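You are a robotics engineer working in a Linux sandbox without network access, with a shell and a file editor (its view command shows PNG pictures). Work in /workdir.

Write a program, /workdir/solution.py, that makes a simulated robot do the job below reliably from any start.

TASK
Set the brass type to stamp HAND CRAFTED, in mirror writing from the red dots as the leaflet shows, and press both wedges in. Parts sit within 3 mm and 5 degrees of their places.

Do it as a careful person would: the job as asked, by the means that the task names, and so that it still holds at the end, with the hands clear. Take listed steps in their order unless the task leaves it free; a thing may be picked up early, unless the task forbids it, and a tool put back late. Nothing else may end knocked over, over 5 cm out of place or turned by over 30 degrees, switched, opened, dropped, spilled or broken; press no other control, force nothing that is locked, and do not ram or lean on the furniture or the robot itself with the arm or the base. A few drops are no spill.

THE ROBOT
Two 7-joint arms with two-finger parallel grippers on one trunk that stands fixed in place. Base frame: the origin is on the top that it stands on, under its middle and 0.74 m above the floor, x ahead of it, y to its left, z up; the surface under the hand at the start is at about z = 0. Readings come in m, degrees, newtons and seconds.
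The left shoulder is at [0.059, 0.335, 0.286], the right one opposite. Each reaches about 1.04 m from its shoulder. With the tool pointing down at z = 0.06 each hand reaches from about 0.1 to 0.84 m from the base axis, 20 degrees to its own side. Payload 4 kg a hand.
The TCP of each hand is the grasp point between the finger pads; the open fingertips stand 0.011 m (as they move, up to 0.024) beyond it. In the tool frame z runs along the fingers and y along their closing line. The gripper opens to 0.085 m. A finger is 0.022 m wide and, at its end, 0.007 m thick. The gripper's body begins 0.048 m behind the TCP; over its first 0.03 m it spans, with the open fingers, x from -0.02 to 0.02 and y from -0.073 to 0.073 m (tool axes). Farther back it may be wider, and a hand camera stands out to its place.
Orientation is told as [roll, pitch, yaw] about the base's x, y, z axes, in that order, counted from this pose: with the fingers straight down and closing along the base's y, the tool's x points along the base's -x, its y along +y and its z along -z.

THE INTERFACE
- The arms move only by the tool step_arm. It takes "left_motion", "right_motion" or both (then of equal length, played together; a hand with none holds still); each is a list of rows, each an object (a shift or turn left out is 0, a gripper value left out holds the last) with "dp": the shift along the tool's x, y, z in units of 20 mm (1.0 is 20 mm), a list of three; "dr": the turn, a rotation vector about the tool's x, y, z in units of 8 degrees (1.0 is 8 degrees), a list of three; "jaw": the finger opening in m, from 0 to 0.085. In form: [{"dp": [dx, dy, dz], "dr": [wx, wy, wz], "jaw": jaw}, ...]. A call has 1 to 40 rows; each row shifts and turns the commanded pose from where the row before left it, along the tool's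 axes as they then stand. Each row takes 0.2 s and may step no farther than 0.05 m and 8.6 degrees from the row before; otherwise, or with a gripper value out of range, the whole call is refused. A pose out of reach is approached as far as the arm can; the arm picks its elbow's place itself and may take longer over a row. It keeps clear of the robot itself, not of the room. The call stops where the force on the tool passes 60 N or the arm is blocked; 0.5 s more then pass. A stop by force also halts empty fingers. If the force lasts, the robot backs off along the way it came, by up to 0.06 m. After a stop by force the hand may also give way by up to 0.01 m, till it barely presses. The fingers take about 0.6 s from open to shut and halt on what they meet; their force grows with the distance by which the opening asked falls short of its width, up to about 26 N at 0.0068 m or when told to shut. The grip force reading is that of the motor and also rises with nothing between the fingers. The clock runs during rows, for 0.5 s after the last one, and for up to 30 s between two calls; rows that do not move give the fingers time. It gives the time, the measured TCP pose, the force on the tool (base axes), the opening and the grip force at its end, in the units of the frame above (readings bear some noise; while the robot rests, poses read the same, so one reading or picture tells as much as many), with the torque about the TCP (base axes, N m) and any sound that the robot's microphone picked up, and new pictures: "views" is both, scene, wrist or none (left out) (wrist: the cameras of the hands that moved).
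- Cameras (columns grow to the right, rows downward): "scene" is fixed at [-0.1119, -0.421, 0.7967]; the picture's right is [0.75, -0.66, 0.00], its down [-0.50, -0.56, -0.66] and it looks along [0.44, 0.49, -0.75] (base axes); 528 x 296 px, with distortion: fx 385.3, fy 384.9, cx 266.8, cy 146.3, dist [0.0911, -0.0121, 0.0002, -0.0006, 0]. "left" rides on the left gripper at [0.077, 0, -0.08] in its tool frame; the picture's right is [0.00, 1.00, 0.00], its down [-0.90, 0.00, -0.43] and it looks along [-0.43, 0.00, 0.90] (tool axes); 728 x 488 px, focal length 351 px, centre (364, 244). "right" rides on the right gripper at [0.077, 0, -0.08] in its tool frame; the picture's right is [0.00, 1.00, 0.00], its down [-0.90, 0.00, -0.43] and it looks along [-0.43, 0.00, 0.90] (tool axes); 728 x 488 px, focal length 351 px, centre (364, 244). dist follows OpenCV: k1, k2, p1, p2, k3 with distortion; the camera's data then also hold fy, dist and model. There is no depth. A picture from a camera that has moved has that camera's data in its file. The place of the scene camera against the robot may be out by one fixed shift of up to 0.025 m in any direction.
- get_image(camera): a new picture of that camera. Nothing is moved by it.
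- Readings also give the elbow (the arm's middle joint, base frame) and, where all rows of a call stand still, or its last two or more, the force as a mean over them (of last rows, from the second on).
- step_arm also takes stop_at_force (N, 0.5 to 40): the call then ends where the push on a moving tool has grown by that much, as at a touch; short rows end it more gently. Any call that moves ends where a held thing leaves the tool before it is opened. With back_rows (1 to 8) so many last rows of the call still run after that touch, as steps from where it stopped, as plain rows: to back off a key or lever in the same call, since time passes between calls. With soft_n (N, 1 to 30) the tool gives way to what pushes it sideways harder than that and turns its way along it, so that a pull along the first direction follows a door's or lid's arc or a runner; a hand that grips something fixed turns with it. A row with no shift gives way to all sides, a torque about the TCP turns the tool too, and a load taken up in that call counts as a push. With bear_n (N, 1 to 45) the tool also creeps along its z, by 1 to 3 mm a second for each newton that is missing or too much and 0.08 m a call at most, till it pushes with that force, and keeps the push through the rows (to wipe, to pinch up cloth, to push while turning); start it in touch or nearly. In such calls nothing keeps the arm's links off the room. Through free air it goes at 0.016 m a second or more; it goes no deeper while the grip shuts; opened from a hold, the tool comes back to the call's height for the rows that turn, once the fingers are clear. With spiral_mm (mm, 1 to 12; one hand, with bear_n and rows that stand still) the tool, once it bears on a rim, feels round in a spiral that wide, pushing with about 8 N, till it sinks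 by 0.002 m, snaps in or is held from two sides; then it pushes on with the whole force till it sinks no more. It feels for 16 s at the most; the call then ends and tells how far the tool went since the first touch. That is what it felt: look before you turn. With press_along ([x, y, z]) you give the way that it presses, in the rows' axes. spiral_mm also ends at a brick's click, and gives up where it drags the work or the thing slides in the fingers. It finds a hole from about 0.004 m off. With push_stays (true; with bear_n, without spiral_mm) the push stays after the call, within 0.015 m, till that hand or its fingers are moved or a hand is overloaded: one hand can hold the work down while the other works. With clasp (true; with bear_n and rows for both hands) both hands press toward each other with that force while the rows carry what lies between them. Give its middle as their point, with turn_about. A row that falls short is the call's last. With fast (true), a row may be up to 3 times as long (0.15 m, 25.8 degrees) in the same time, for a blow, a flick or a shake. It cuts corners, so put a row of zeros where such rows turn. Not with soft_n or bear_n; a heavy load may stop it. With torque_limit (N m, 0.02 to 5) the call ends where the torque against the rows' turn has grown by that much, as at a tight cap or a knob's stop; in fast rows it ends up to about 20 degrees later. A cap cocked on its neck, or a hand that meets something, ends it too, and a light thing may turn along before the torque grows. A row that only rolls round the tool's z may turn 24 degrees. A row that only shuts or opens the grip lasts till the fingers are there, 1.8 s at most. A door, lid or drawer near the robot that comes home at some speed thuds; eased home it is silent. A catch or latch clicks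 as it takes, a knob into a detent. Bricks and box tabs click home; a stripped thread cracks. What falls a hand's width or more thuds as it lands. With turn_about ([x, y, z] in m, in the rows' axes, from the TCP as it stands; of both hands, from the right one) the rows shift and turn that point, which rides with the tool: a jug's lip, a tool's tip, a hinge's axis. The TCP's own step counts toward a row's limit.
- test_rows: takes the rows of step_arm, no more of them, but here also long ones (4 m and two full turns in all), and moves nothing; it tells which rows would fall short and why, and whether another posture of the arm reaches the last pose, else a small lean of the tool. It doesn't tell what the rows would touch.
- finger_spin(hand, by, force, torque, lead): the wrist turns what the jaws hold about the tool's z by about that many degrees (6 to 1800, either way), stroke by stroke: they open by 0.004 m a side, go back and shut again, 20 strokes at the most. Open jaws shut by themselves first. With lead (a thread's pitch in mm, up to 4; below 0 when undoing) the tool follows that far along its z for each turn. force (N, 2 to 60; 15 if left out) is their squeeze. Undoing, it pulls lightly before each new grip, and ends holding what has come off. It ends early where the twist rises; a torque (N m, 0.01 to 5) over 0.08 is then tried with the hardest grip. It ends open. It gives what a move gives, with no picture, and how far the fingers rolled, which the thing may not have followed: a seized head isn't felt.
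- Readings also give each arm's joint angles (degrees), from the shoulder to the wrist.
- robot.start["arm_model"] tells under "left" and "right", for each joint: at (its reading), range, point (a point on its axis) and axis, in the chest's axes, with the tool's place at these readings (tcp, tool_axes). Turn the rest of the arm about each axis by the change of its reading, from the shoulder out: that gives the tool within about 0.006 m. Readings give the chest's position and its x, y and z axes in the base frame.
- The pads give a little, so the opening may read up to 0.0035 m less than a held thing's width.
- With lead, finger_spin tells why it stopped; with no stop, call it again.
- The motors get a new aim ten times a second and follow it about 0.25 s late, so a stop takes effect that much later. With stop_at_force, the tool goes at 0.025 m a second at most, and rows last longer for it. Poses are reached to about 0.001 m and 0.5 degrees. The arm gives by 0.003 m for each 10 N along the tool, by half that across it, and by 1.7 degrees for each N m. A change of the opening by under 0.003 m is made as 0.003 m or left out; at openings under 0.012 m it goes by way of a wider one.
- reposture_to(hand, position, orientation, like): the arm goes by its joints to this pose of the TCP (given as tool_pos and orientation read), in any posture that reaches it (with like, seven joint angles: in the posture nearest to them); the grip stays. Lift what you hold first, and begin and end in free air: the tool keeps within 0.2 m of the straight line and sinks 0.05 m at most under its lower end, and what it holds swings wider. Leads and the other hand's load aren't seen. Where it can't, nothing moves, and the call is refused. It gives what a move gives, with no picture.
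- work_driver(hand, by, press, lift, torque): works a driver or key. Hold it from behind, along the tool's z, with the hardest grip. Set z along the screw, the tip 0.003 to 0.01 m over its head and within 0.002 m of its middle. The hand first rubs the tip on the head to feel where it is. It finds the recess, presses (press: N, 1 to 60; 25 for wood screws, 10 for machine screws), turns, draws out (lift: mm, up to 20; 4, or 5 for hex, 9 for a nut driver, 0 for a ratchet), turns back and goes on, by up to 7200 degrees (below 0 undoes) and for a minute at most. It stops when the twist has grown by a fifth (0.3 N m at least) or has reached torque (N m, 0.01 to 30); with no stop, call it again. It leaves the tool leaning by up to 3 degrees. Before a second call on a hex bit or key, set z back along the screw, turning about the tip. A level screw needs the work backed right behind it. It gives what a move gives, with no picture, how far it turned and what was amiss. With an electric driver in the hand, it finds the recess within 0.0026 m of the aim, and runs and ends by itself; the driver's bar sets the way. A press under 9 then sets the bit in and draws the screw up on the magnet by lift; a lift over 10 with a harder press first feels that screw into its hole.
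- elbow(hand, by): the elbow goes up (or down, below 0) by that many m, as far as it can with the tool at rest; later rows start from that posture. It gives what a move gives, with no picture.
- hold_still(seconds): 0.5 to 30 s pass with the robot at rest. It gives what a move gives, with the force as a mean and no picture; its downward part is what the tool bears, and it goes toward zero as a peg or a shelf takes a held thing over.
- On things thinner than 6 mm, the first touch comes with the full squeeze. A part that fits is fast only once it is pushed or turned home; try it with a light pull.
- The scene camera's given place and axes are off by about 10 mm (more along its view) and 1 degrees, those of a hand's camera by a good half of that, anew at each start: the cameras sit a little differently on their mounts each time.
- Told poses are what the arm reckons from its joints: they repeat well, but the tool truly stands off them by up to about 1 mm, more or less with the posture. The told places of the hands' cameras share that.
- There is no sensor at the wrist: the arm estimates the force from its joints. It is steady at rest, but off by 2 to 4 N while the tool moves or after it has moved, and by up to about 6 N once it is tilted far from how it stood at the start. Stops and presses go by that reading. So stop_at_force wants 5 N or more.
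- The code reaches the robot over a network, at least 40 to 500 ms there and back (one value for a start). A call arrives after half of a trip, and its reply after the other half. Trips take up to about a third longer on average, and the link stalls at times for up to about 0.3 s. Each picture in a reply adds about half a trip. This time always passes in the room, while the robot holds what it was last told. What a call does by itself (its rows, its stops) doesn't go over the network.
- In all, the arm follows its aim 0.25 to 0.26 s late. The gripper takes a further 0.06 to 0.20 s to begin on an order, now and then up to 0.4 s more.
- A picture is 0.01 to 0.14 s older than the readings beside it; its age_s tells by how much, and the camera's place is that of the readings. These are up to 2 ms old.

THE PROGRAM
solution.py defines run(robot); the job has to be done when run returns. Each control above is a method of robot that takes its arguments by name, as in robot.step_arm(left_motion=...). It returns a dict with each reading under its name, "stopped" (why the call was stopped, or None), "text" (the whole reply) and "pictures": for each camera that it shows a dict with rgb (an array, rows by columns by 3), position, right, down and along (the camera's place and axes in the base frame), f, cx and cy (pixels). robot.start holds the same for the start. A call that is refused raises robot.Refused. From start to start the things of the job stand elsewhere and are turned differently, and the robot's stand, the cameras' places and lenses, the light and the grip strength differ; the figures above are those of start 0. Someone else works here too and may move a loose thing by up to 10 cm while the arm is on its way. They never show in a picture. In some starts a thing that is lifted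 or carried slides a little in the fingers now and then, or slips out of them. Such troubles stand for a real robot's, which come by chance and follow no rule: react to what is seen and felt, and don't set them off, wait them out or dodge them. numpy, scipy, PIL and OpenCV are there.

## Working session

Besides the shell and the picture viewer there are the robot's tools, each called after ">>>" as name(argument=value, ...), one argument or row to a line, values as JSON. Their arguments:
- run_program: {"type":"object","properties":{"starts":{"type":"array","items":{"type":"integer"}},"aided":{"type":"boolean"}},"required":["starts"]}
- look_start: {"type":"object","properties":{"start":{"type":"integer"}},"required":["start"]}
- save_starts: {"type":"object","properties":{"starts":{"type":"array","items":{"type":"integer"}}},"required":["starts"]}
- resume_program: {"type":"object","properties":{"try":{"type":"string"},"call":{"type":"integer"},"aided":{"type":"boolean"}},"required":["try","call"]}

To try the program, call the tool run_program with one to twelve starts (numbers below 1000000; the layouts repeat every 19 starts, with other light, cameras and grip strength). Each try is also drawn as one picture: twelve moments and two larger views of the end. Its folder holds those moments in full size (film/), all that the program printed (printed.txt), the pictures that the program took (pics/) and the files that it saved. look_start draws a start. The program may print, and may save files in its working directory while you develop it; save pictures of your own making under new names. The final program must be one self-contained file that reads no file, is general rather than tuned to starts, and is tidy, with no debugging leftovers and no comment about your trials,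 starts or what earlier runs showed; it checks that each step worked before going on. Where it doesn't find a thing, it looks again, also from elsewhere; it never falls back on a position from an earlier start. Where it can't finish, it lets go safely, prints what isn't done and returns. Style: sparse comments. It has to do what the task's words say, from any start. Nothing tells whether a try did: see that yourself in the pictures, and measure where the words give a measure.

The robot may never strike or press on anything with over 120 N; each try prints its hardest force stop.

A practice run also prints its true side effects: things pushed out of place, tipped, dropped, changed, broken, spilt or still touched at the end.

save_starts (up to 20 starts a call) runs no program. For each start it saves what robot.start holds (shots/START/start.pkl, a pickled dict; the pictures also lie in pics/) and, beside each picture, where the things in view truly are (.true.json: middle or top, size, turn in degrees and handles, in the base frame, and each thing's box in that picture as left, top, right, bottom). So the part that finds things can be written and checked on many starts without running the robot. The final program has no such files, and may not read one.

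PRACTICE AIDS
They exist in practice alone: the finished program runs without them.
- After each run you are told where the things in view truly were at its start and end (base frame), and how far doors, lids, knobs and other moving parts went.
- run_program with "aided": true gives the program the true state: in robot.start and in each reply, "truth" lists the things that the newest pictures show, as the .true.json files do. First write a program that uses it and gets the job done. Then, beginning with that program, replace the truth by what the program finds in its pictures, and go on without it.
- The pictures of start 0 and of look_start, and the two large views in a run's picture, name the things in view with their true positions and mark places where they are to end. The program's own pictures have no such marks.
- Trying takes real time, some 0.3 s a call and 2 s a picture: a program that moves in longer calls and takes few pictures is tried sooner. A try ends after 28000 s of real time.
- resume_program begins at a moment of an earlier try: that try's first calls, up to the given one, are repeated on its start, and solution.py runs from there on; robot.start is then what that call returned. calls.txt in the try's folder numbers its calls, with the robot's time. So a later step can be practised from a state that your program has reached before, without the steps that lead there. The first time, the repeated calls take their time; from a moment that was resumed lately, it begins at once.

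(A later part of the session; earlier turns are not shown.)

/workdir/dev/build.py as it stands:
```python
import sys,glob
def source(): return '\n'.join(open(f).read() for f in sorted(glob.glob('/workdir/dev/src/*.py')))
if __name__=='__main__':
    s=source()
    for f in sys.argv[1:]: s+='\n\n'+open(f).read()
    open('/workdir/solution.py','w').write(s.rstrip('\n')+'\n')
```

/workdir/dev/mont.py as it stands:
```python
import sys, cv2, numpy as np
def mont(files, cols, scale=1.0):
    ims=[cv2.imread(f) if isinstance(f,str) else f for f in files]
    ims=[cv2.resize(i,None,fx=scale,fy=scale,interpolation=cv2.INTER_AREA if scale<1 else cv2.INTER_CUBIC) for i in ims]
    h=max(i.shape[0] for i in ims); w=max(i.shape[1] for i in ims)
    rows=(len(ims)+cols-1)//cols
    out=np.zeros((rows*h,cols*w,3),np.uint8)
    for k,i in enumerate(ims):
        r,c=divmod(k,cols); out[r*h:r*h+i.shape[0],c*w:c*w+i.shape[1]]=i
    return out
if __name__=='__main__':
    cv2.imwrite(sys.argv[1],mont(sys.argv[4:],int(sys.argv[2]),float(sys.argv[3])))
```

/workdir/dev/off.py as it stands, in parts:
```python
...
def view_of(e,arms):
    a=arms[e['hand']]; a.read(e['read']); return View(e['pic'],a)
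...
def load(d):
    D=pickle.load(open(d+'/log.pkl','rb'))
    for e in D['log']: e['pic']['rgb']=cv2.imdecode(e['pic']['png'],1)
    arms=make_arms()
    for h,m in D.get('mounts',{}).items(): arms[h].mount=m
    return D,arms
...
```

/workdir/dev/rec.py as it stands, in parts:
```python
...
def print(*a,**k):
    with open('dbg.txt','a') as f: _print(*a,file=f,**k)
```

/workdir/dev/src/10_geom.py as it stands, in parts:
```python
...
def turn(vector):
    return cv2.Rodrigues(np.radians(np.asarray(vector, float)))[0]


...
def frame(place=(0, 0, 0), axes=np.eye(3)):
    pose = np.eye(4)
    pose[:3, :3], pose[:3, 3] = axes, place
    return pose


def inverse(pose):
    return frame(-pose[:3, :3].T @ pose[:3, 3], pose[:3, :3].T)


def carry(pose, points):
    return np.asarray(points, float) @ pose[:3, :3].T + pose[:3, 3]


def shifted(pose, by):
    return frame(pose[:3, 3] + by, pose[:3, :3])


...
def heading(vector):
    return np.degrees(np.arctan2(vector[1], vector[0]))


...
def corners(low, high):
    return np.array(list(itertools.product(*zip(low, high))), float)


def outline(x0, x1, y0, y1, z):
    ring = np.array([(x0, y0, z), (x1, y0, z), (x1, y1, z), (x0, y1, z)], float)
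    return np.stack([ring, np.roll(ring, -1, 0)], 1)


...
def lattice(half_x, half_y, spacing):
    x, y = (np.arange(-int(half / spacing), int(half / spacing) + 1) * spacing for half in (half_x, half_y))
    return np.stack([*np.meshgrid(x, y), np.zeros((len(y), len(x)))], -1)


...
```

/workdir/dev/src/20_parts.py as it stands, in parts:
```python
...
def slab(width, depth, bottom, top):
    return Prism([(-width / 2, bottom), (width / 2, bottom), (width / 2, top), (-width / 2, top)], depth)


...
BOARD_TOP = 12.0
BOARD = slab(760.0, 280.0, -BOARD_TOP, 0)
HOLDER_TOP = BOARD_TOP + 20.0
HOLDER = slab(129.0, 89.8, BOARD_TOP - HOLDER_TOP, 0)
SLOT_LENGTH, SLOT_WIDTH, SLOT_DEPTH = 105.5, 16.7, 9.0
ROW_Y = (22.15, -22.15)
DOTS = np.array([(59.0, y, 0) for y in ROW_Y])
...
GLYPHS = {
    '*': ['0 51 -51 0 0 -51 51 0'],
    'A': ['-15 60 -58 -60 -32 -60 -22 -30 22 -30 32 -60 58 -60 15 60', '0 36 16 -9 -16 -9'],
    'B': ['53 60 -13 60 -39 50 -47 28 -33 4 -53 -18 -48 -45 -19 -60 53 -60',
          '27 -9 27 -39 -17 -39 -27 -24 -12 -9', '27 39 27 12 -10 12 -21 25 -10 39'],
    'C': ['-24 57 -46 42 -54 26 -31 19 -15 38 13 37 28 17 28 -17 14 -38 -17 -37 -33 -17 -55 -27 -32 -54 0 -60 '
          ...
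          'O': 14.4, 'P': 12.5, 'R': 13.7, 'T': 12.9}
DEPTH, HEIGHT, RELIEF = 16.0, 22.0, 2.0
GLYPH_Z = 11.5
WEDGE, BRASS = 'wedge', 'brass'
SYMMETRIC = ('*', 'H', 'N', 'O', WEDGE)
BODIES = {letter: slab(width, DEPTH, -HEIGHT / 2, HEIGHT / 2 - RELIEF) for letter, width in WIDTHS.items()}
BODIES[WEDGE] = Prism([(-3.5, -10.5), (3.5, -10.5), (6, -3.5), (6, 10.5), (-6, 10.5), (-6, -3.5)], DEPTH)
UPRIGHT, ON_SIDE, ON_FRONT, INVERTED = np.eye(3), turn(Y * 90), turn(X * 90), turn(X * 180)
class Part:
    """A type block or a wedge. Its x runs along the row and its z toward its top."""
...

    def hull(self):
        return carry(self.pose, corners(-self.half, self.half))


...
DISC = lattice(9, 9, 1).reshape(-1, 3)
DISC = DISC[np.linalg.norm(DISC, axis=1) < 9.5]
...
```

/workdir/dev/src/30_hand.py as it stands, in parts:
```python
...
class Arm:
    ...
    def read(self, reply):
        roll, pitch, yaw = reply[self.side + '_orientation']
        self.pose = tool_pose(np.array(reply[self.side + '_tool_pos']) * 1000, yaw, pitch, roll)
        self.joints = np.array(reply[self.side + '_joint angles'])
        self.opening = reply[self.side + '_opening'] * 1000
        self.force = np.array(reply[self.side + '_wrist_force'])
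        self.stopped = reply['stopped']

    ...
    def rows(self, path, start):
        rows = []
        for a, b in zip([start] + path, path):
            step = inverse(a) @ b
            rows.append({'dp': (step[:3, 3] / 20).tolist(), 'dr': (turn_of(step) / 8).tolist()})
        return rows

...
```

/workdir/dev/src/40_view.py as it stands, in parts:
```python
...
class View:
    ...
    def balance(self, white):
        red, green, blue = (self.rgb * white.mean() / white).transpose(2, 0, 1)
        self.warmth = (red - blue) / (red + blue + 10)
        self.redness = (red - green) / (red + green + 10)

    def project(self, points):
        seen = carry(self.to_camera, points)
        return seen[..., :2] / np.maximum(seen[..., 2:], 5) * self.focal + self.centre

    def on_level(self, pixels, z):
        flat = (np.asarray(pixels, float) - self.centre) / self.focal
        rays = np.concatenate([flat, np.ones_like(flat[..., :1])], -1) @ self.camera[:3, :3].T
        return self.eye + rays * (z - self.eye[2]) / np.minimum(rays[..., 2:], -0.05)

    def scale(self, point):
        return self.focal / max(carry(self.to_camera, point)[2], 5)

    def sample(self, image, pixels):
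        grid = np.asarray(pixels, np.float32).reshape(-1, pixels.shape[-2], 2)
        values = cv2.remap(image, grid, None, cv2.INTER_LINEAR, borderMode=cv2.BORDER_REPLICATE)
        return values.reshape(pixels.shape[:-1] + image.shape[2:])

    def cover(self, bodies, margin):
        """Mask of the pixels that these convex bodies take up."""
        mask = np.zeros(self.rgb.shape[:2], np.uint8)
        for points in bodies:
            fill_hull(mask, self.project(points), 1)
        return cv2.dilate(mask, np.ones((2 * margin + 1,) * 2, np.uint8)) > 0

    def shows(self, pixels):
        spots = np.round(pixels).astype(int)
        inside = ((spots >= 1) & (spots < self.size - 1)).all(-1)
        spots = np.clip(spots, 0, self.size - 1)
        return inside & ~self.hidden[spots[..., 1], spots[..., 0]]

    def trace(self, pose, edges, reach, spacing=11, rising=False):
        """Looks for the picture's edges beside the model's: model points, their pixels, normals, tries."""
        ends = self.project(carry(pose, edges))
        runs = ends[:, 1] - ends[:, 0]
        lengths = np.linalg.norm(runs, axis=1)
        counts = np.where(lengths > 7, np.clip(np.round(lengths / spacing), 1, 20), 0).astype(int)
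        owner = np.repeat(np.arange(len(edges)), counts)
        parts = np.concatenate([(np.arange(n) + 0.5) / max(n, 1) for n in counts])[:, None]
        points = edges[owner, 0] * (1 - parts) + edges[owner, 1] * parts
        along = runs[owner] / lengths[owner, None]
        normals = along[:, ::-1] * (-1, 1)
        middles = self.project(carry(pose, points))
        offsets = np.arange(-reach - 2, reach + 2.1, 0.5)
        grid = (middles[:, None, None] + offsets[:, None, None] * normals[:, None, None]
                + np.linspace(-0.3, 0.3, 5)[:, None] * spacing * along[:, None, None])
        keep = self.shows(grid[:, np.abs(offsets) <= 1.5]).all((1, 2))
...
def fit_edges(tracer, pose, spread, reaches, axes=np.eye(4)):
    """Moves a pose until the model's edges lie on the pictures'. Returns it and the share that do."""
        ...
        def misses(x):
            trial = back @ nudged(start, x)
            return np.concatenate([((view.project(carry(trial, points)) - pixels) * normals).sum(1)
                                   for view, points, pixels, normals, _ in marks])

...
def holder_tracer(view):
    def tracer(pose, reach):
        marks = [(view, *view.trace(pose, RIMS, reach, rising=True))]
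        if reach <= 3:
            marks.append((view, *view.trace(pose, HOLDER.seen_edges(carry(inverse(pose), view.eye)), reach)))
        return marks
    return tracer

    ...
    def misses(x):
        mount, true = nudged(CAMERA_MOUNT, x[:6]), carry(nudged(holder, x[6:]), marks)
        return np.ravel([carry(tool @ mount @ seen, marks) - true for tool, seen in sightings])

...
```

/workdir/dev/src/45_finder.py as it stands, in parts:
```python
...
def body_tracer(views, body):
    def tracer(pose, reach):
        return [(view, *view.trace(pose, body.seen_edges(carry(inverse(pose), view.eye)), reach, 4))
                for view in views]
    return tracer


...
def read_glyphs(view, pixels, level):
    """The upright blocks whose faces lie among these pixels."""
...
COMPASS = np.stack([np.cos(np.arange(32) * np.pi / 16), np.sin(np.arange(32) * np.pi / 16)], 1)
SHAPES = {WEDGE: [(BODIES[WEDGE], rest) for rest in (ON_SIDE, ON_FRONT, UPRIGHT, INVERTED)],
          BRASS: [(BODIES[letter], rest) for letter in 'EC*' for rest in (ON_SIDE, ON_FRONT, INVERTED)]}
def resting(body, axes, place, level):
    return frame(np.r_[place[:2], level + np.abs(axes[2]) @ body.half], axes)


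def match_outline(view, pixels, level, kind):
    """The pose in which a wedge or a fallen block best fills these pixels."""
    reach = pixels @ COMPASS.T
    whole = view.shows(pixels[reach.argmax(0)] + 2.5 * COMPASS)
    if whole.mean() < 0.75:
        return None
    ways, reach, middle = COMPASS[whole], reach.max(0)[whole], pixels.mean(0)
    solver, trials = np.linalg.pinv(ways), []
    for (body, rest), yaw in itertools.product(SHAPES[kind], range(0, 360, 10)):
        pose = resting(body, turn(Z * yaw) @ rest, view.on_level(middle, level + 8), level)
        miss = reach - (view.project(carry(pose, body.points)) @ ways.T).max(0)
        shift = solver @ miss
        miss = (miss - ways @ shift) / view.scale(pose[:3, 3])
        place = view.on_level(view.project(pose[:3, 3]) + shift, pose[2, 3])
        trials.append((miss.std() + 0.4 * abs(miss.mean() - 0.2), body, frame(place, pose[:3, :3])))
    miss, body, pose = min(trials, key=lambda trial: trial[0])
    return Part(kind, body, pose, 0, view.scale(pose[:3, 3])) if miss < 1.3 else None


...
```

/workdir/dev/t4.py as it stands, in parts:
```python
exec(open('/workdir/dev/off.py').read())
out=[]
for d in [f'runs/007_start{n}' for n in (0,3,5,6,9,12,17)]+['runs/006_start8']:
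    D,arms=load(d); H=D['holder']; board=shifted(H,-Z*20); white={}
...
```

View /workdir/dev/m.png

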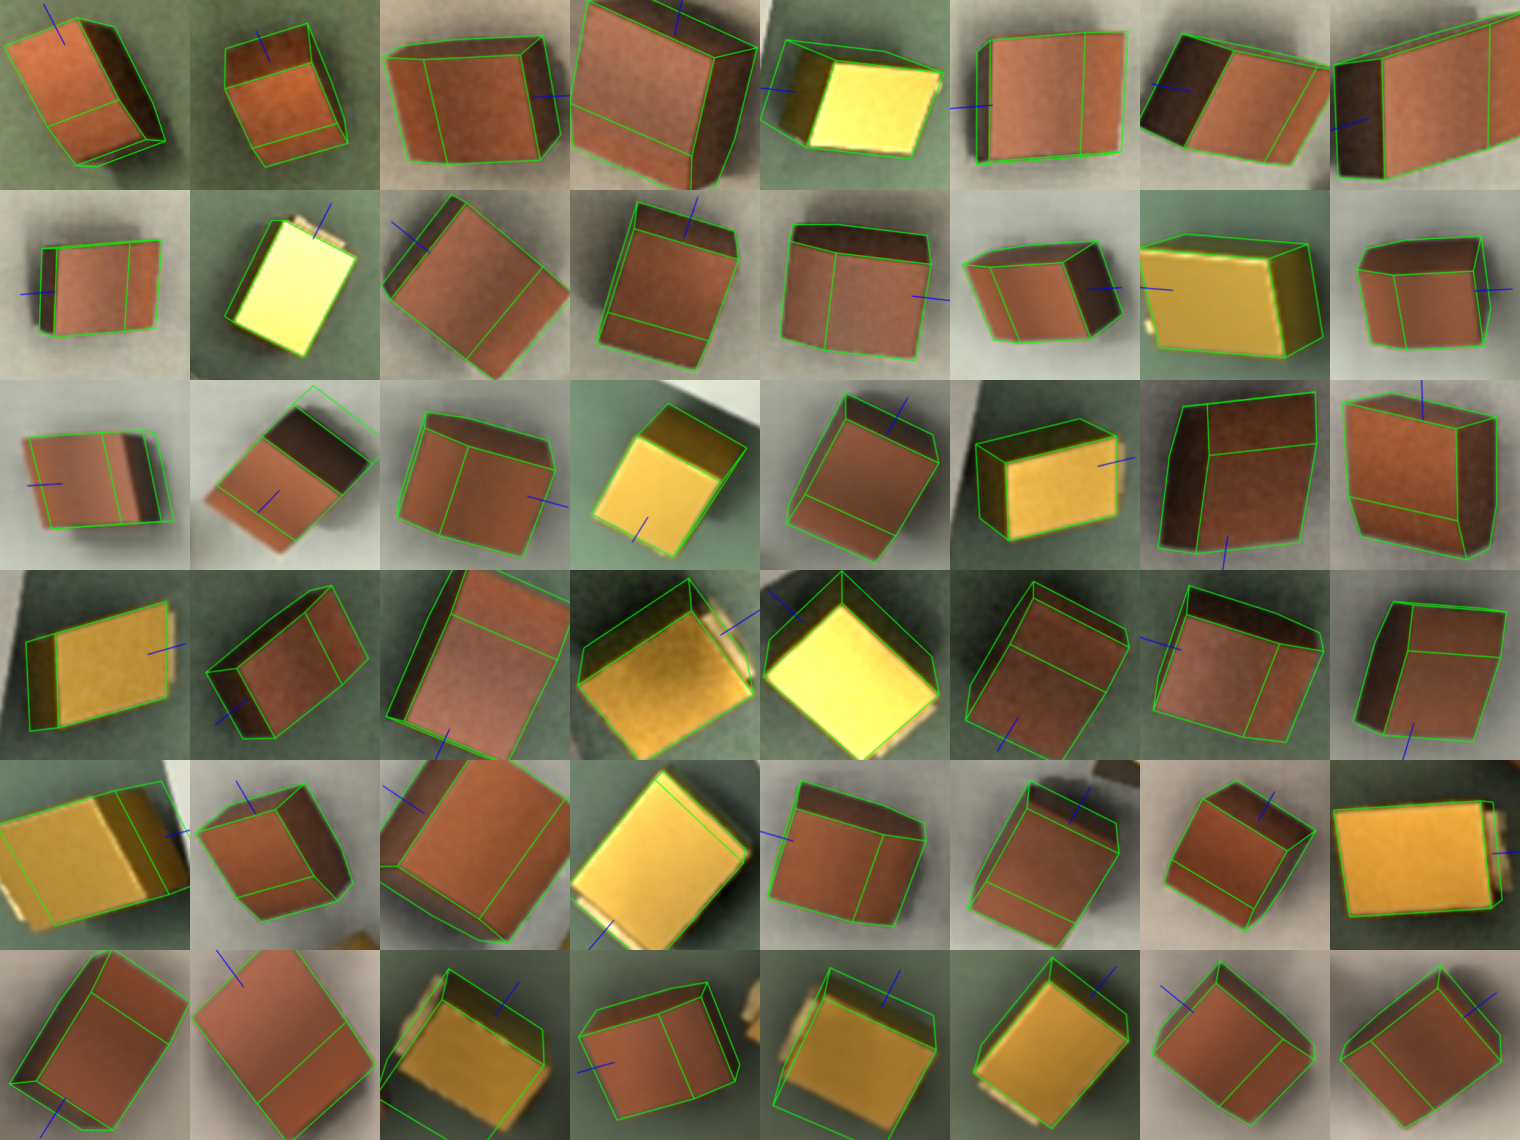

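```bash
cd /workdir; python3 - <<'E'
s=open('dev/src/20_parts.py').read()
s=s.replace("DEPTH, HEIGHT, RELIEF = 16.0, 22.0, 2.0\nGLYPH_Z = 11.5","DEPTH, HEIGHT, RELIEF = 16.0, 22.0, 1.0\nGLYPH_Z = HEIGHT / 2 + RELIEF").replace("-HEIGHT / 2, HEIGHT / 2 - RELIEF)","-HEIGHT / 2, HEIGHT / 2)")
open('dev/src/20_parts.py','w').write(s)
s=open('dev/src/45_finder.py').read()
s=s[:s.index('def match_outline')]+'''def match_outline(view, pixels, others, level, kind):
    """The wedge or fallen block that best fills these pixels, and by how much it misses."""
    reach = pixels @ COMPASS.T
    beyond = pixels[reach.argmax(0)] + 3 * COMPASS
    whole = view.shows(beyond) & (view.sample(others, beyond) < 0.1)
    middle = view.on_level(pixels.mean(0), level + 8)
    if whole.mean() < 0.6:
        return Part(kind, BODIES['*'], resting(BODIES['*'], ON_FRONT, middle, level), 0, 0), np.inf
    ways, reach = COMPASS[whole], reach.max(0)[whole]
    solver, trials = np.linalg.pinv(ways), []
    for (body, rest), yaw in itertools.product(SHAPES[kind], range(0, 180, 10)):
        pose = resting(body, turn(Z * yaw) @ rest, middle, level)
        miss = reach - (view.project(carry(pose, body.points)) @ ways.T).max(0)
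        shift = solver @ miss
        miss = (miss - ways @ shift) / view.scale(middle)
        place = view.on_level(view.project(pose[:3, 3]) + shift, pose[2, 3])
        trials.append((miss.std() + 0.4 * abs(miss.mean()), body, frame(place, pose[:3, :3])))
    miss, body, pose = min(trials, key=lambda trial: trial[0])
    return Part(kind, body, pose, 0, view.scale(middle) * whole.mean() * (miss < 1.3)), miss


def pale_end(view, body, pose):
    """Evidence that the type face is where this pose has it: it is paler than the brass of the sides."""
    eye, votes = carry(inverse(pose), view.eye), []
    for axis, sign in itertools.product(range(3), (-1, 1)):
        normal = np.eye(3)[axis] * sign
        if normal @ eye > 0.3 * np.linalg.norm(eye) and abs(pose[2, :3] @ normal) < 0.5:
            spots = np.roll(lattice(3, 3, 1.5).reshape(-1, 3), axis + 1, 1) + normal * body.half
            pixels = view.project(carry(pose, spots))
            if view.shows(pixels).all():
                paleness = np.clip((0.4 - view.sample(view.warmth, pixels).mean()) / 0.1, -1, 1)
                votes.append(paleness if normal[2] > 0 else -max(paleness, 0))
    return sum(votes)


def study(views, part, level):
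    """How a wedge or a fallen block lies, from its edges in several pictures. Returns it with its lead."""
    flat = part.pose[:3, np.abs(part.pose[2, :3]).argmin()]
    trials = []
    for (body, rest), quarter in itertools.product(SHAPES[part.kind], range(4)):
        pose = resting(body, turn(Z * (heading(flat) + 90 * quarter)) @ rest, part.place, level)
        pose[:3, 3] = views[-1].on_level(views[-1].project(part.place), pose[2, 3])
        pose, fit = fit_edges(body_tracer(views, body), pose, (2, 2, 0, 0, 0, 12), (6, 4, 2))
        if part.kind == BRASS:
            fit += 0.2 * np.mean([pale_end(view, body, pose) for view in views])
        trials.append(Part(part.kind, body, pose, fit, part.detail))
    best = max(trials, key=lambda trial: trial.fit)
    return best, best.fit - max(trial.fit for trial in trials if trial.pose[:3, 2] @ best.pose[:3, 2] < 0.7)


def blobs(mask):
    mask = cv2.morphologyEx(mask.astype(np.uint8), cv2.MORPH_OPEN, np.ones((3, 3), np.uint8))
    count, labels = cv2.connectedComponents(mask)
    return [np.argwhere(labels == label)[:, ::-1] for label in range(1, count)]


def marked(view, pixels):
    mask = np.zeros(view.grey.shape, np.float32)
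    mask[pixels[:, 1], pixels[:, 0]] = 1
    return mask
'''
open('dev/src/45_finder.py','w').write(s)
E
cat > dev/src/50_scene.py <<'E'
# ---------------------------------------------------------------- what lies where

class Scene:
    def __init__(self, holder):
        self.holder, self.board = holder, shifted(holder, Z * (BOARD_TOP - HOLDER_TOP))
        self.parts, self.rows, self.whites = [], ([], []), {}

    @property
    def fixed(self):
        return self.rows[0] + self.rows[1]

    def level(self, place):
        """Height of what a part at this place rests on."""
        x, y, _ = np.abs(carry(inverse(self.holder), place))
        if x < HOLDER.half[0] and y < HOLDER.half[1]:
            return HOLDER_TOP - SLOT_DEPTH * (x < SLOT_LENGTH / 2 and abs(y - ROW_Y[0]) < 3)
        return BOARD_TOP * (np.abs(carry(inverse(self.board), place)[:2]) < BOARD.half[:2]).all()

    def levels(self, view, pixel):
        found = [z for z in (HOLDER_TOP, HOLDER_TOP - SLOT_DEPTH, BOARD_TOP, 0)
                 if self.level(view.on_level(pixel, z + 9)) == z]
        return found or [0]

    def fit_board(self, views):
        top = outline(*np.outer(BOARD.half[:2], (-1, 1)).ravel(), 0)
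        self.board, _ = fit_edges(lambda pose, reach: [(view, *view.trace(pose, top, reach, rising=True))
                                                       for view in views],
                                  self.board, (15, 15, 0, 0, 0, 2), (24, 12, 6, 3))

    def prepare(self, view, held=()):
        """Takes out the colour cast and hides what is known already."""
        if view.arm not in self.whites:
            pixels = view.project(carry(self.board, lattice(*BOARD.half[:2] - 20, 10).reshape(-1, 3)))
            self.whites[view.arm] = np.median(view.sample(view.rgb, pixels[view.shows(pixels)]), 0)
        view.balance(self.whites[view.arm])
        view.hidden = view.fingers | view.cover([part.hull() for part in self.fixed + list(held)], 4)

    def on_bench(self, view, pixels):
        """Whether a patch of brass or wood colour lies on the board or on the green top, and fits a few parts."""
        place = view.on_level(pixels.mean(0), BOARD_TOP)
        if not 30 < len(pixels) / view.scale(place) ** 2 < 3000 or view.slant(place) > 1.5:
            return False
        if self.level(place):
            return True
        ring = pixels[(pixels @ COMPASS.T).argmax(0)] + 5 * view.scale(place) * COMPASS
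        return np.sum(view.shows(ring) & (view.sample(view.redness, ring) < -0.06)) > 0.4 * view.shows(ring).sum()

    def detect(self, view):
        warm = (cv2.blur(view.warmth, (3, 3)) > 0.11) & ~view.hidden
        found = []
        for pixels in blobs(warm):
            if self.on_bench(view, pixels):
                found += max((read_glyphs(view, pixels, level) for level in self.levels(view, pixels.mean(0))),
                             key=lambda parts: sum(part.fit for part in parts))
        sides = self.board_sides(view)
        taken = view.cover([part.hull() for part in found], 4) | sides & (view.warmth < 0.45)
        taken |= view.cover([carry(self.holder, dot + corners((-3, -3, 0), (3, 3, 0))) for dot in DOTS], 3)
        wood = cv2.blur(view.redness - 0.43 * view.warmth, (5, 5)) > 0
        for kind, mask in ((WEDGE, wood), (BRASS, ~wood)):
            for pixels in blobs(warm & mask & ~taken):
                if self.on_bench(view, pixels):
                    others = (taken | warm) * (1 - marked(view, pixels))
                    warmth = view.warmth[pixels[:, 1], pixels[:, 0]]
                    found += self.loose(view, pixels[warmth > 0.55 * np.median(warmth)], others, kind)
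        return found

    def board_sides(self, view):
        edges = outline(*np.outer(BOARD.half[:2], (-1, 1)).ravel(), 0)
        eye = carry(inverse(self.board), view.eye)
        strips = [np.linspace(*edge, 12) for edge in edges if (eye - edge[0]) @ edge.mean(0) > 0]
        strips = [carry(self.board, np.r_[strip[k:k + 2], strip[k:k + 2] - Z * BOARD_TOP])
                  for strip in strips for k in range(11)]
        return view.cover([strip for strip in strips if view.slant(strip[0]) < 2], 3)

    def loose(self, view, pixels, others, kind):
        levels = self.levels(view, pixels.mean(0))
        part, miss = min((match_outline(view, pixels, others, level, kind) for level in levels),
                         key=lambda trial: trial[1])
        area = len(pixels) / view.scale(part.place) ** 2
        if miss > 1.3 and area > 650:
            spread = pixels - pixels.mean(0)
            first = spread @ np.linalg.svd(spread, full_matrices=False)[2][0] > 0
            return [part for half in (first, ~first)
                    for part in self.loose(view, pixels[half], others + marked(view, pixels[~half]), kind)]
        return [part] if area > 90 else []

    def observe(self, view, held=()):
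        """Brings the list of loose parts up to date with a new picture."""
        self.prepare(view, held)
        found = self.detect(view)
        for old in self.parts[:]:
            near = [new for new in found if view.gap(new.place, old.place) < 10]
            plain = view.shows(view.project(np.r_[old.hull(), [old.place]])).all() and view.slant(old.place) < 1.2
            if near:
                new = min(near, key=lambda part: view.gap(part.place, old.place))
                if new.worth() >= old.worth() or plain and new.detail > 0.85 * old.detail and new.kind != BRASS:
                    self.parts.remove(old)
                elif plain and new.detail > 1.9:
                    self.parts.remove(old)
                else:
                    found.remove(new)
            elif plain and view.sample(view.warmth, view.project(old.place + DISC * 0.5)).mean() < 0.08:
                self.parts.remove(old)
        self.parts += found
E
python3 - <<'E'
s=open('/workdir/dev/src/40_view.py').read()
s=s.replace('''    def sample(self''','''    def slant(self, point):
        """Tangent of the angle from the vertical at which a point is seen."""
        if carry(self.to_camera, point)[2] < 20:
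            return np.inf
        return np.linalg.norm((self.eye - point)[:2]) / max(self.eye[2] - point[2], 1)

    def gap(self, a, b):
        return np.linalg.norm(self.on_level(self.project(a), b[2]) - b)

    def sample(self''')
open('/workdir/dev/src/40_view.py','w').write(s)
s=open('/workdir/dev/src/20_parts.py').read()
s=s.replace('''    def hull(self):''','''    def worth(self):
        return self.detail + 5 * (self.kind in GLYPHS)

    def hull(self):''')
open('/workdir/dev/src/20_parts.py','w').write(s)
E
cat > dev/t5.py <<'E'
exec(open('/workdir/dev/off.py').read())
def name(t): return 'wedge' if 'wedge' in t['name'] else t['name'].split()[-3].upper().replace('DIAMOND','*')
for d in [f'runs/007_start{n}' for n in (0,3,5,6,9,12,17)]:
    D,arms=load(d); S=Scene(D['holder']); truth={}
    sv=[view_of(e,arms) for e in D['log'] if e['tag']=='survey']; S.fit_board(sv); print(d,'board',(S.board[:3,3]-S.holder[:3,3]),heading(S.board[:,0]).round(1))
    t0=time.time();n=0
    for e in D['log']:
        if e['tag'] not in('survey','calib'): continue
        S.observe(view_of(e,arms)); n+=1
    print('  t %.2f'%((time.time()-t0)/n),len(S.parts),' '.join(sorted(p.kind if p.kind in GLYPHS else '%s(%.0f,%.0f,%.0f|%.1f)'%(p.kind,*p.place,p.detail) for p in S.parts)))
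    for e in D['log']:
        if e['tag']=='close':
            v=view_of(e,arms); S.prepare(v); tr=[t for t in e['truth'] if 'block' in t['name'] or 'wedge' in t['name']]
            for p in S.detect(v):
                if p.kind in GLYPHS: continue
                t=min(tr,key=lambda t:np.linalg.norm(np.array(t['centre'])*1000-p.place)); c=np.array(t['centre'])*1000; err=np.linalg.norm(c-p.place)
                if p.detail>0 and v.slant(c)<1.2 and (err>2.5 or not t['tilt']): print('     ',name(t),t['tilt'],p.kind,p.place-c,'slant %.1f det %.1f'%(v.slant(c),p.detail))
E
python3 dev/t5.py
```

```text
runs/007_start0 board [ -2.99  -2.81 -20.  ] -89.9
  t 0.14 19 * * A A B C D D E F H N O P R T wedge(158,-169,10|1.3) wedge(335,-227,18|1.6) wedge(388,413,8|0.0)
      F 0 brass [-0.48 -1.18  0.  ] slant 0.8 det 1.6
runs/007_start3 board [  0.92  -2.09 -20.  ] -89.9
  t 0.18 20 * * A A B C D D E F H N O P R brass(116,81,6|2.1) wedge(191,20,18|2.4) wedge(275,226,20|0.0) wedge(278,238,18|1.7) wedge(374,593,8|0.0)
      wedge 90 wedge [ 5.05 -0.62  4.5 ] slant 0.9 det 1.9
      T 90 brass [ 1.94 -1.7   5.  ] slant 0.3 det 1.8
      T 90 brass [ 4.05 -2.21  5.  ] slant 0.8 det 1.9
runs/007_start5 board [ -2.67  -1.44 -20.  ] -89.9
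  t 0.16 20 * * A A B C D E F H N O P R T brass(193,2,8|0.0) brass(223,45,11|2.2) brass(455,483,8|0.0) wedge(204,157,6|1.5) wedge(398,-89,18|1.8)
      D 90 brass [-1.24 -0.79  4.  ] slant 0.5 det 1.6
      D 90 brass [ 0.16 -0.13  4.  ] slant 0.2 det 2.4
      wedge 90 wedge [-2.5   2.78  4.5 ] slant 0.5 det 2.2
      wedge 90 wedge [-2.85 -1.11  0.  ] slant 0.5 det 2.1
runs/007_start6 board [ -2.27  -3.97 -20.  ] -90.0
  t 0.18 18 * * A A B C D D E H N O P T brass(215,-127,11|1.5) brass(217,43,11|1.5) wedge(191,27,6|1.4) wedge(427,-23,22|1.5)
      A 0 brass [0.4  0.37 0.  ] slant 0.6 det 1.5
      wedge 90 wedge [2.17 0.83 4.5 ] slant 0.6 det 1.4
      F 90 brass [ 2.59 -0.04  5.  ] slant 0.4 det 2.1
      R 90 brass [-0.06 -0.39  3.  ] slant 0.2 det 2.2
runs/007_start9 board [  1.98  -4.44 -20.  ] -89.3
  t 0.14 20 * * A A B C D D E F H N O P R T brass(237,150,20|0.0) wedge(162,-333,18|1.6) wedge(193,-247,18|1.6) wedge(340,414,8|0.0)
runs/007_start12 board [ -1.61  -4.22 -20.  ] -90.0
  t 0.17 20 * * A A B C D D E F N O P R T brass(179,-131,11|0.0) brass(235,-237,20|0.0) wedge(174,-38,6|2.0) wedge(227,-324,18|1.6) wedge(388,414,8|0.0)
      wedge 90 wedge [-4.11 -0.05  4.5 ] slant 0.3 det 1.6
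      wedge 90 wedge [-2.25  3.26  4.5 ] slant 0.5 det 1.4
      R 0 brass [ 3.98 -1.32 -3.  ] slant 0.9 det 1.3
runs/007_start17 board [ -1.31  -4.37 -20.  ] -90.2
  t 0.16 19 * * A A B C D D E F H N O P R T brass(303,307,20|0.0) wedge(304,-182,22|1.5) wedge(373,-127,18|1.7)
      D 0 brass [-2.01 -4.06 -3.  ] slant 1.1 det 1.2
      E 0 brass [ 0.42 -0.34  0.  ] slant 0.5 det 1.5
      wedge 90 wedge [-3.27 -0.09  4.5 ] slant 0.6 det 2.3
```

```bash
cd /workdir; cat > dev/t2.py <<'E'
exec(open('/workdir/dev/off.py').read())
for d in [f'runs/007_start{n}' for n in (0,3,5,6,9,12,17)]:
    D,arms=load(d); S=Scene(D['holder']); sv=[view_of(e,arms) for e in D['log'] if e['tag'] in('survey',)]
    top=outline(-380,380,-140,140,0); s=''
    for k in range(4):
        P=[]
        for v in sv:
            pts,px,nr,_=v.trace(S.board,np.array([np.linspace(*top[k],9)[i:i+2] for i in range(8)]),16,rising=True)
            if len(px): P+=list(carry(inverse(S.board),v.on_level(px,12)))
        P=np.array(P); s+=' %s'%np.percentile(P[:,1-k%2],[25,50,75]).round(1) if len(P) else ' -'
    print(d[-2:],s,S.holder[:3,3],heading(S.holder[:,0]).round(1))
E
python3 dev/t2.py
```

```text
t0  [-144.4 -142.9 -142. ] [382.  383.5 385.1] [142.3 143.6 144.8] [-386.  -383.5 -383.4] [330.26 -35.51  32.  ] -90.0
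t3  [-143.5 -142.1 -141.7] [383.7 383.9 384.3] [141.1 141.5 142.4] [-383.6 -382.6 -381. ] [279.99  64.13  32.  ] -89.8
t5  [-145.  -143.3 -142.4] [381.  382.5 382.9] [142.6 143.7 145.2] [-387.  -385.6 -383.7] [379.09  14.47  32.  ] -89.9
t6  [-143.9 -142.5 -142. ] [383.6 384.1 384.3] [142.5 142.7 143.4] [-386.1 -382.8 -377.1] [379.77  65.    32.  ] -89.9
t9  [-144.6 -142.7 -140.2] [384.3 384.8 385.4] [142.2 143.  144.1] [-385.5 -381.2 -377. ] [280.22 -34.88  32.  ] -90.0
12  [-142.9 -141.9 -141.3] [383.  383.9 385.5] [142.  142.2 142.7] [-384.2 -378.4 -377.6] [330.02 -35.01  32.  ] -89.9
17  [-142.6 -141.4 -138. ] [384.  384.3 384.5] [142.4 142.6 142.9] [-369.8 -368.6 -366.4] [330.06 114.89  32.  ] -90.1
```

```bash
cd /workdir; python3 - <<'E'
s=open('dev/src/20_parts.py').read()
s=s.replace("BOARD = slab(760.0, 280.0, -BOARD_TOP, 0)","BOARD = slab(767.0, 285.0, -BOARD_TOP, 0)\nBOARD_RIM = outline(*np.outer(BOARD.half[:2], (-1, 1)).ravel(), 0)\nBOARD_RIM = np.concatenate([np.stack([ends[:-1], ends[1:]], 1) for ends in np.linspace(*BOARD_RIM.swapaxes(0, 1), 9, axis=1)])")
open('dev/src/20_parts.py','w').write(s)
s=open('dev/src/50_scene.py').read()
s=s.replace('''        top = outline(*np.outer(BOARD.half[:2], (-1, 1)).ravel(), 0)
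        self.board, _ = fit_edges(lambda pose, reach: [(view, *view.trace(pose, top, reach, rising=True))
                                                       for view in views],
                                  self.board, (15, 15, 0, 0, 0, 2), (24, 12, 6, 3))
''','''        def tracer(pose, reach):
            return [(view, *view.trace(pose, edges, reach, rising=True)) for view in views
                    for edges in [BOARD_RIM[[view.slant(spot) < 1.5 for spot in carry(pose, BOARD_RIM.mean(1))]]]]

        self.board, _ = fit_edges(tracer, self.board, (15, 15, 0, 0, 0, 2), (24, 12, 6, 3))
''')
a=s.index('    def detect(self'); 
s=s[:a]+'''    def detect(self, view):
        """The parts in a picture, and the mask of all that looks like one."""
        found, warm = [], np.zeros(view.grey.shape, bool)
        for pixels in blobs((cv2.blur(view.warmth, (3, 3)) > 0.11) & ~view.hidden):
            if self.on_bench(view, pixels):
                warm[pixels[:, 1], pixels[:, 0]] = True
                found += max((read_glyphs(view, pixels, level) for level in self.levels(view, pixels.mean(0))),
                             key=lambda parts: sum(part.fit for part in parts))
        dots = [carry(self.holder, dot + corners((-3, -3, 0), (3, 3, 0))) for dot in DOTS]
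        taken = view.cover([part.hull() for part in found] + dots, 4) | self.board_sides(view) & (view.warmth < 0.45)
        wood = cv2.blur(view.redness - 0.43 * view.warmth, (5, 5)) > 0
        for kind, mask in ((WEDGE, wood), (BRASS, ~wood)):
            for pixels in blobs(warm & mask & ~taken):
                warmth = view.warmth[pixels[:, 1], pixels[:, 0]]
                others = (taken | warm) * (1 - marked(view, pixels))
                found += self.loose(view, pixels[warmth >= 0.55 * np.median(warmth)], others, kind)
        return found, warm

    def board_sides(self, view):
        eye = carry(inverse(self.board), view.eye)
        strips = [carry(self.board, np.r_[ends, ends - Z * BOARD_TOP]) for ends in BOARD_RIM
                  if np.cross(eye - ends[0], ends[1] - ends[0])[2] > 0]
        return view.cover([strip for strip in strips if max(map(view.slant, strip)) < 3], 3)

    def loose(self, view, pixels, others, kind):
        area = len(pixels) / view.scale(view.on_level(pixels.mean(0), BOARD_TOP)) ** 2 if len(pixels) else 0
        if area < 90:
            return []
        part, miss, level = min(((*match_outline(view, pixels, others, level, kind), level)
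                                 for level in self.levels(view, pixels.mean(0))), key=lambda trial: trial[1])
        if miss > 1.3 and area > 650:
            spread = pixels - pixels.mean(0)
            first = spread @ np.linalg.svd(spread, full_matrices=False)[2][0] > 0
            return [part for half in (first, ~first)
                    for part in self.loose(view, pixels[half], others + marked(view, pixels[~half]), kind)]
        return [study([view], part, level)[0] if part.detail else part]

    def observe(self, view, held=()):
        """Brings the list of loose parts up to date with a new picture, and returns what that shows."""
        self.prepare(view, held)
        found, warm = self.detect(view)
        fresh = found[:]
        for old in self.parts[:]:
            near = [new for new in fresh if view.gap(new.place, old.place) < 11]
            if near and max(new.worth() for new in near) < 0.7 * old.worth():
                fresh = [new for new in fresh if new not in near]
            elif near or view.shows(view.project(old.hull())).all() and view.slant(old.place) < 1.2 \\
                    and not view.sample(warm * np.float32(1), view.project(old.place + DISC / 2)).mean() > 0.5:
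                self.parts.remove(old)
        self.parts += fresh
        return found
'''
open('dev/src/50_scene.py','w').write(s)
s=open('dev/src/40_view.py').read()
s=s.replace("parts = np.concatenate([(np.arange(n) + 0.5) / max(n, 1) for n in counts])[:, None]","parts = ((np.arange(len(owner)) - (np.cumsum(counts) - counts)[owner] + 0.5) / counts[owner])[:, None]")
open('dev/src/40_view.py','w').write(s)
E
sed -i 's/for p in S.detect(v):/for p in S.detect(v)[0]:/' dev/t5.py; python3 dev/t5.py
```

```text
runs/007_start0 board [  0.27   0.56 -20.  ] -90.1
  t 0.20 18 * * A A B C D D E F H N O P R T wedge(154,-169,6|1.3) wedge(335,-227,18|1.6)
      F 0 brass [ 2.1  -4.39 -3.  ] slant 1.0 det 1.1
      F 0 brass [ 1.09 -4.63 -4.8 ] slant 0.8 det 1.6
runs/007_start3 board [ -0.6   -0.73 -20.  ] -90.0
  t 0.36 19 * * A A B C D D E F H N O P R brass(116,82,6|1.5) wedge(191,18,18|1.7) wedge(275,226,20|0.0) wedge(279,239,18|1.4)
runs/007_start5 board [  0.13   2.08 -20.  ] -90.1
  t 0.25 18 * * A A B C D E F H N O P R T brass(219,44,6|1.6) wedge(204,157,6|1.6) wedge(398,-88,18|1.5)
runs/007_start6 board [  0.2   -0.57 -20.  ] -89.9
  t 0.33 18 * * A A B C D D E H N O P T brass(215,-128,8|1.5) brass(215,42,8|1.5) wedge(192,27,6|1.4) wedge(431,-25,18|1.5)
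      A 0 brass [ 4.15  0.25 -1.35] slant 0.6 det 1.5
      F 90 brass [ 0.05 -2.26  2.  ] slant 0.4 det 2.1
runs/007_start9 board [  0.33  -0.96 -20.  ] -89.8
  t 0.18 19 * * A A B C D D E F H N O P R T brass(237,150,20|0.0) wedge(162,-334,18|1.6) wedge(193,-247,18|1.6)
runs/007_start12 board [ 10.19  -1.43 -20.  ] -91.6
  t 0.19 18 * * A A B C D D E F N O P R T brass(179,-131,11|0.0) wedge(176,-37,6|1.5) wedge(228,-323,18|1.6)
      R 0 brass [ 4.93 -2.81 -3.  ] slant 0.9 det 1.3
runs/007_start17 board [  0.94  -0.95 -20.  ] -90.1
  t 0.22 19 * * A A B C D D E F H N O P R T brass(303,307,20|0.0) wedge(304,-183,18|1.5) wedge(372,-127,18|1.7)
      D 0 brass [-2.42  0.17  0.  ] slant 1.1 det 1.2
```

```bash
cd /workdir; cat > dev/t2.py <<'E'
exec(open('/workdir/dev/off.py').read())
out=[]
def proj(c,P):
    K=np.array([[c.get('fx',c.get('f')),0,c['cx']],[0,c.get('fy',c.get('f')),c['cy']],[0,0,1]]); R=np.array([c['right'],c['down'],c['along']])
    return cv2.projectPoints((P-np.array(c['position'])*1000)@R.T,np.zeros(3),np.zeros(3),K,np.array(c.get('dist',[0]*5),float))[0][:,0]
for n in (0,1,9,5,12,4,6,8):
    c=json.load(open(f'shots/{n}/pics/000_scene.json')); im=cv2.imread(f'shots/{n}/pics/000_scene.png'); k=3
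    im=cv2.resize(im,None,fx=k,fy=k,interpolation=cv2.INTER_CUBIC); im=cv2.copyMakeBorder(im,0,200,0,0,0)
    a=np.linspace(0,6.3,40); P=np.c_[45*np.cos(a),45*np.sin(a),0*a]
    cv2.polylines(im,[(proj(c,P)*k).astype(np.int32)],0,(0,255,0))
    for z,col in((100,(0,0,255)),(150,(255,255,0))): cv2.polylines(im,[(proj(c,outline(-100,40,-25,25,z)[:,0])*k).astype(np.int32)],1,col)
    p=proj(c,np.array([[-20,0,80.]]))[0]*k; out.append(cv2.getRectSubPix(im,(380,380),tuple(p)))
cv2.imwrite('dev/m.png',mont(out,4))
E
python3 dev/t2.py
```

```text
(no output)
```

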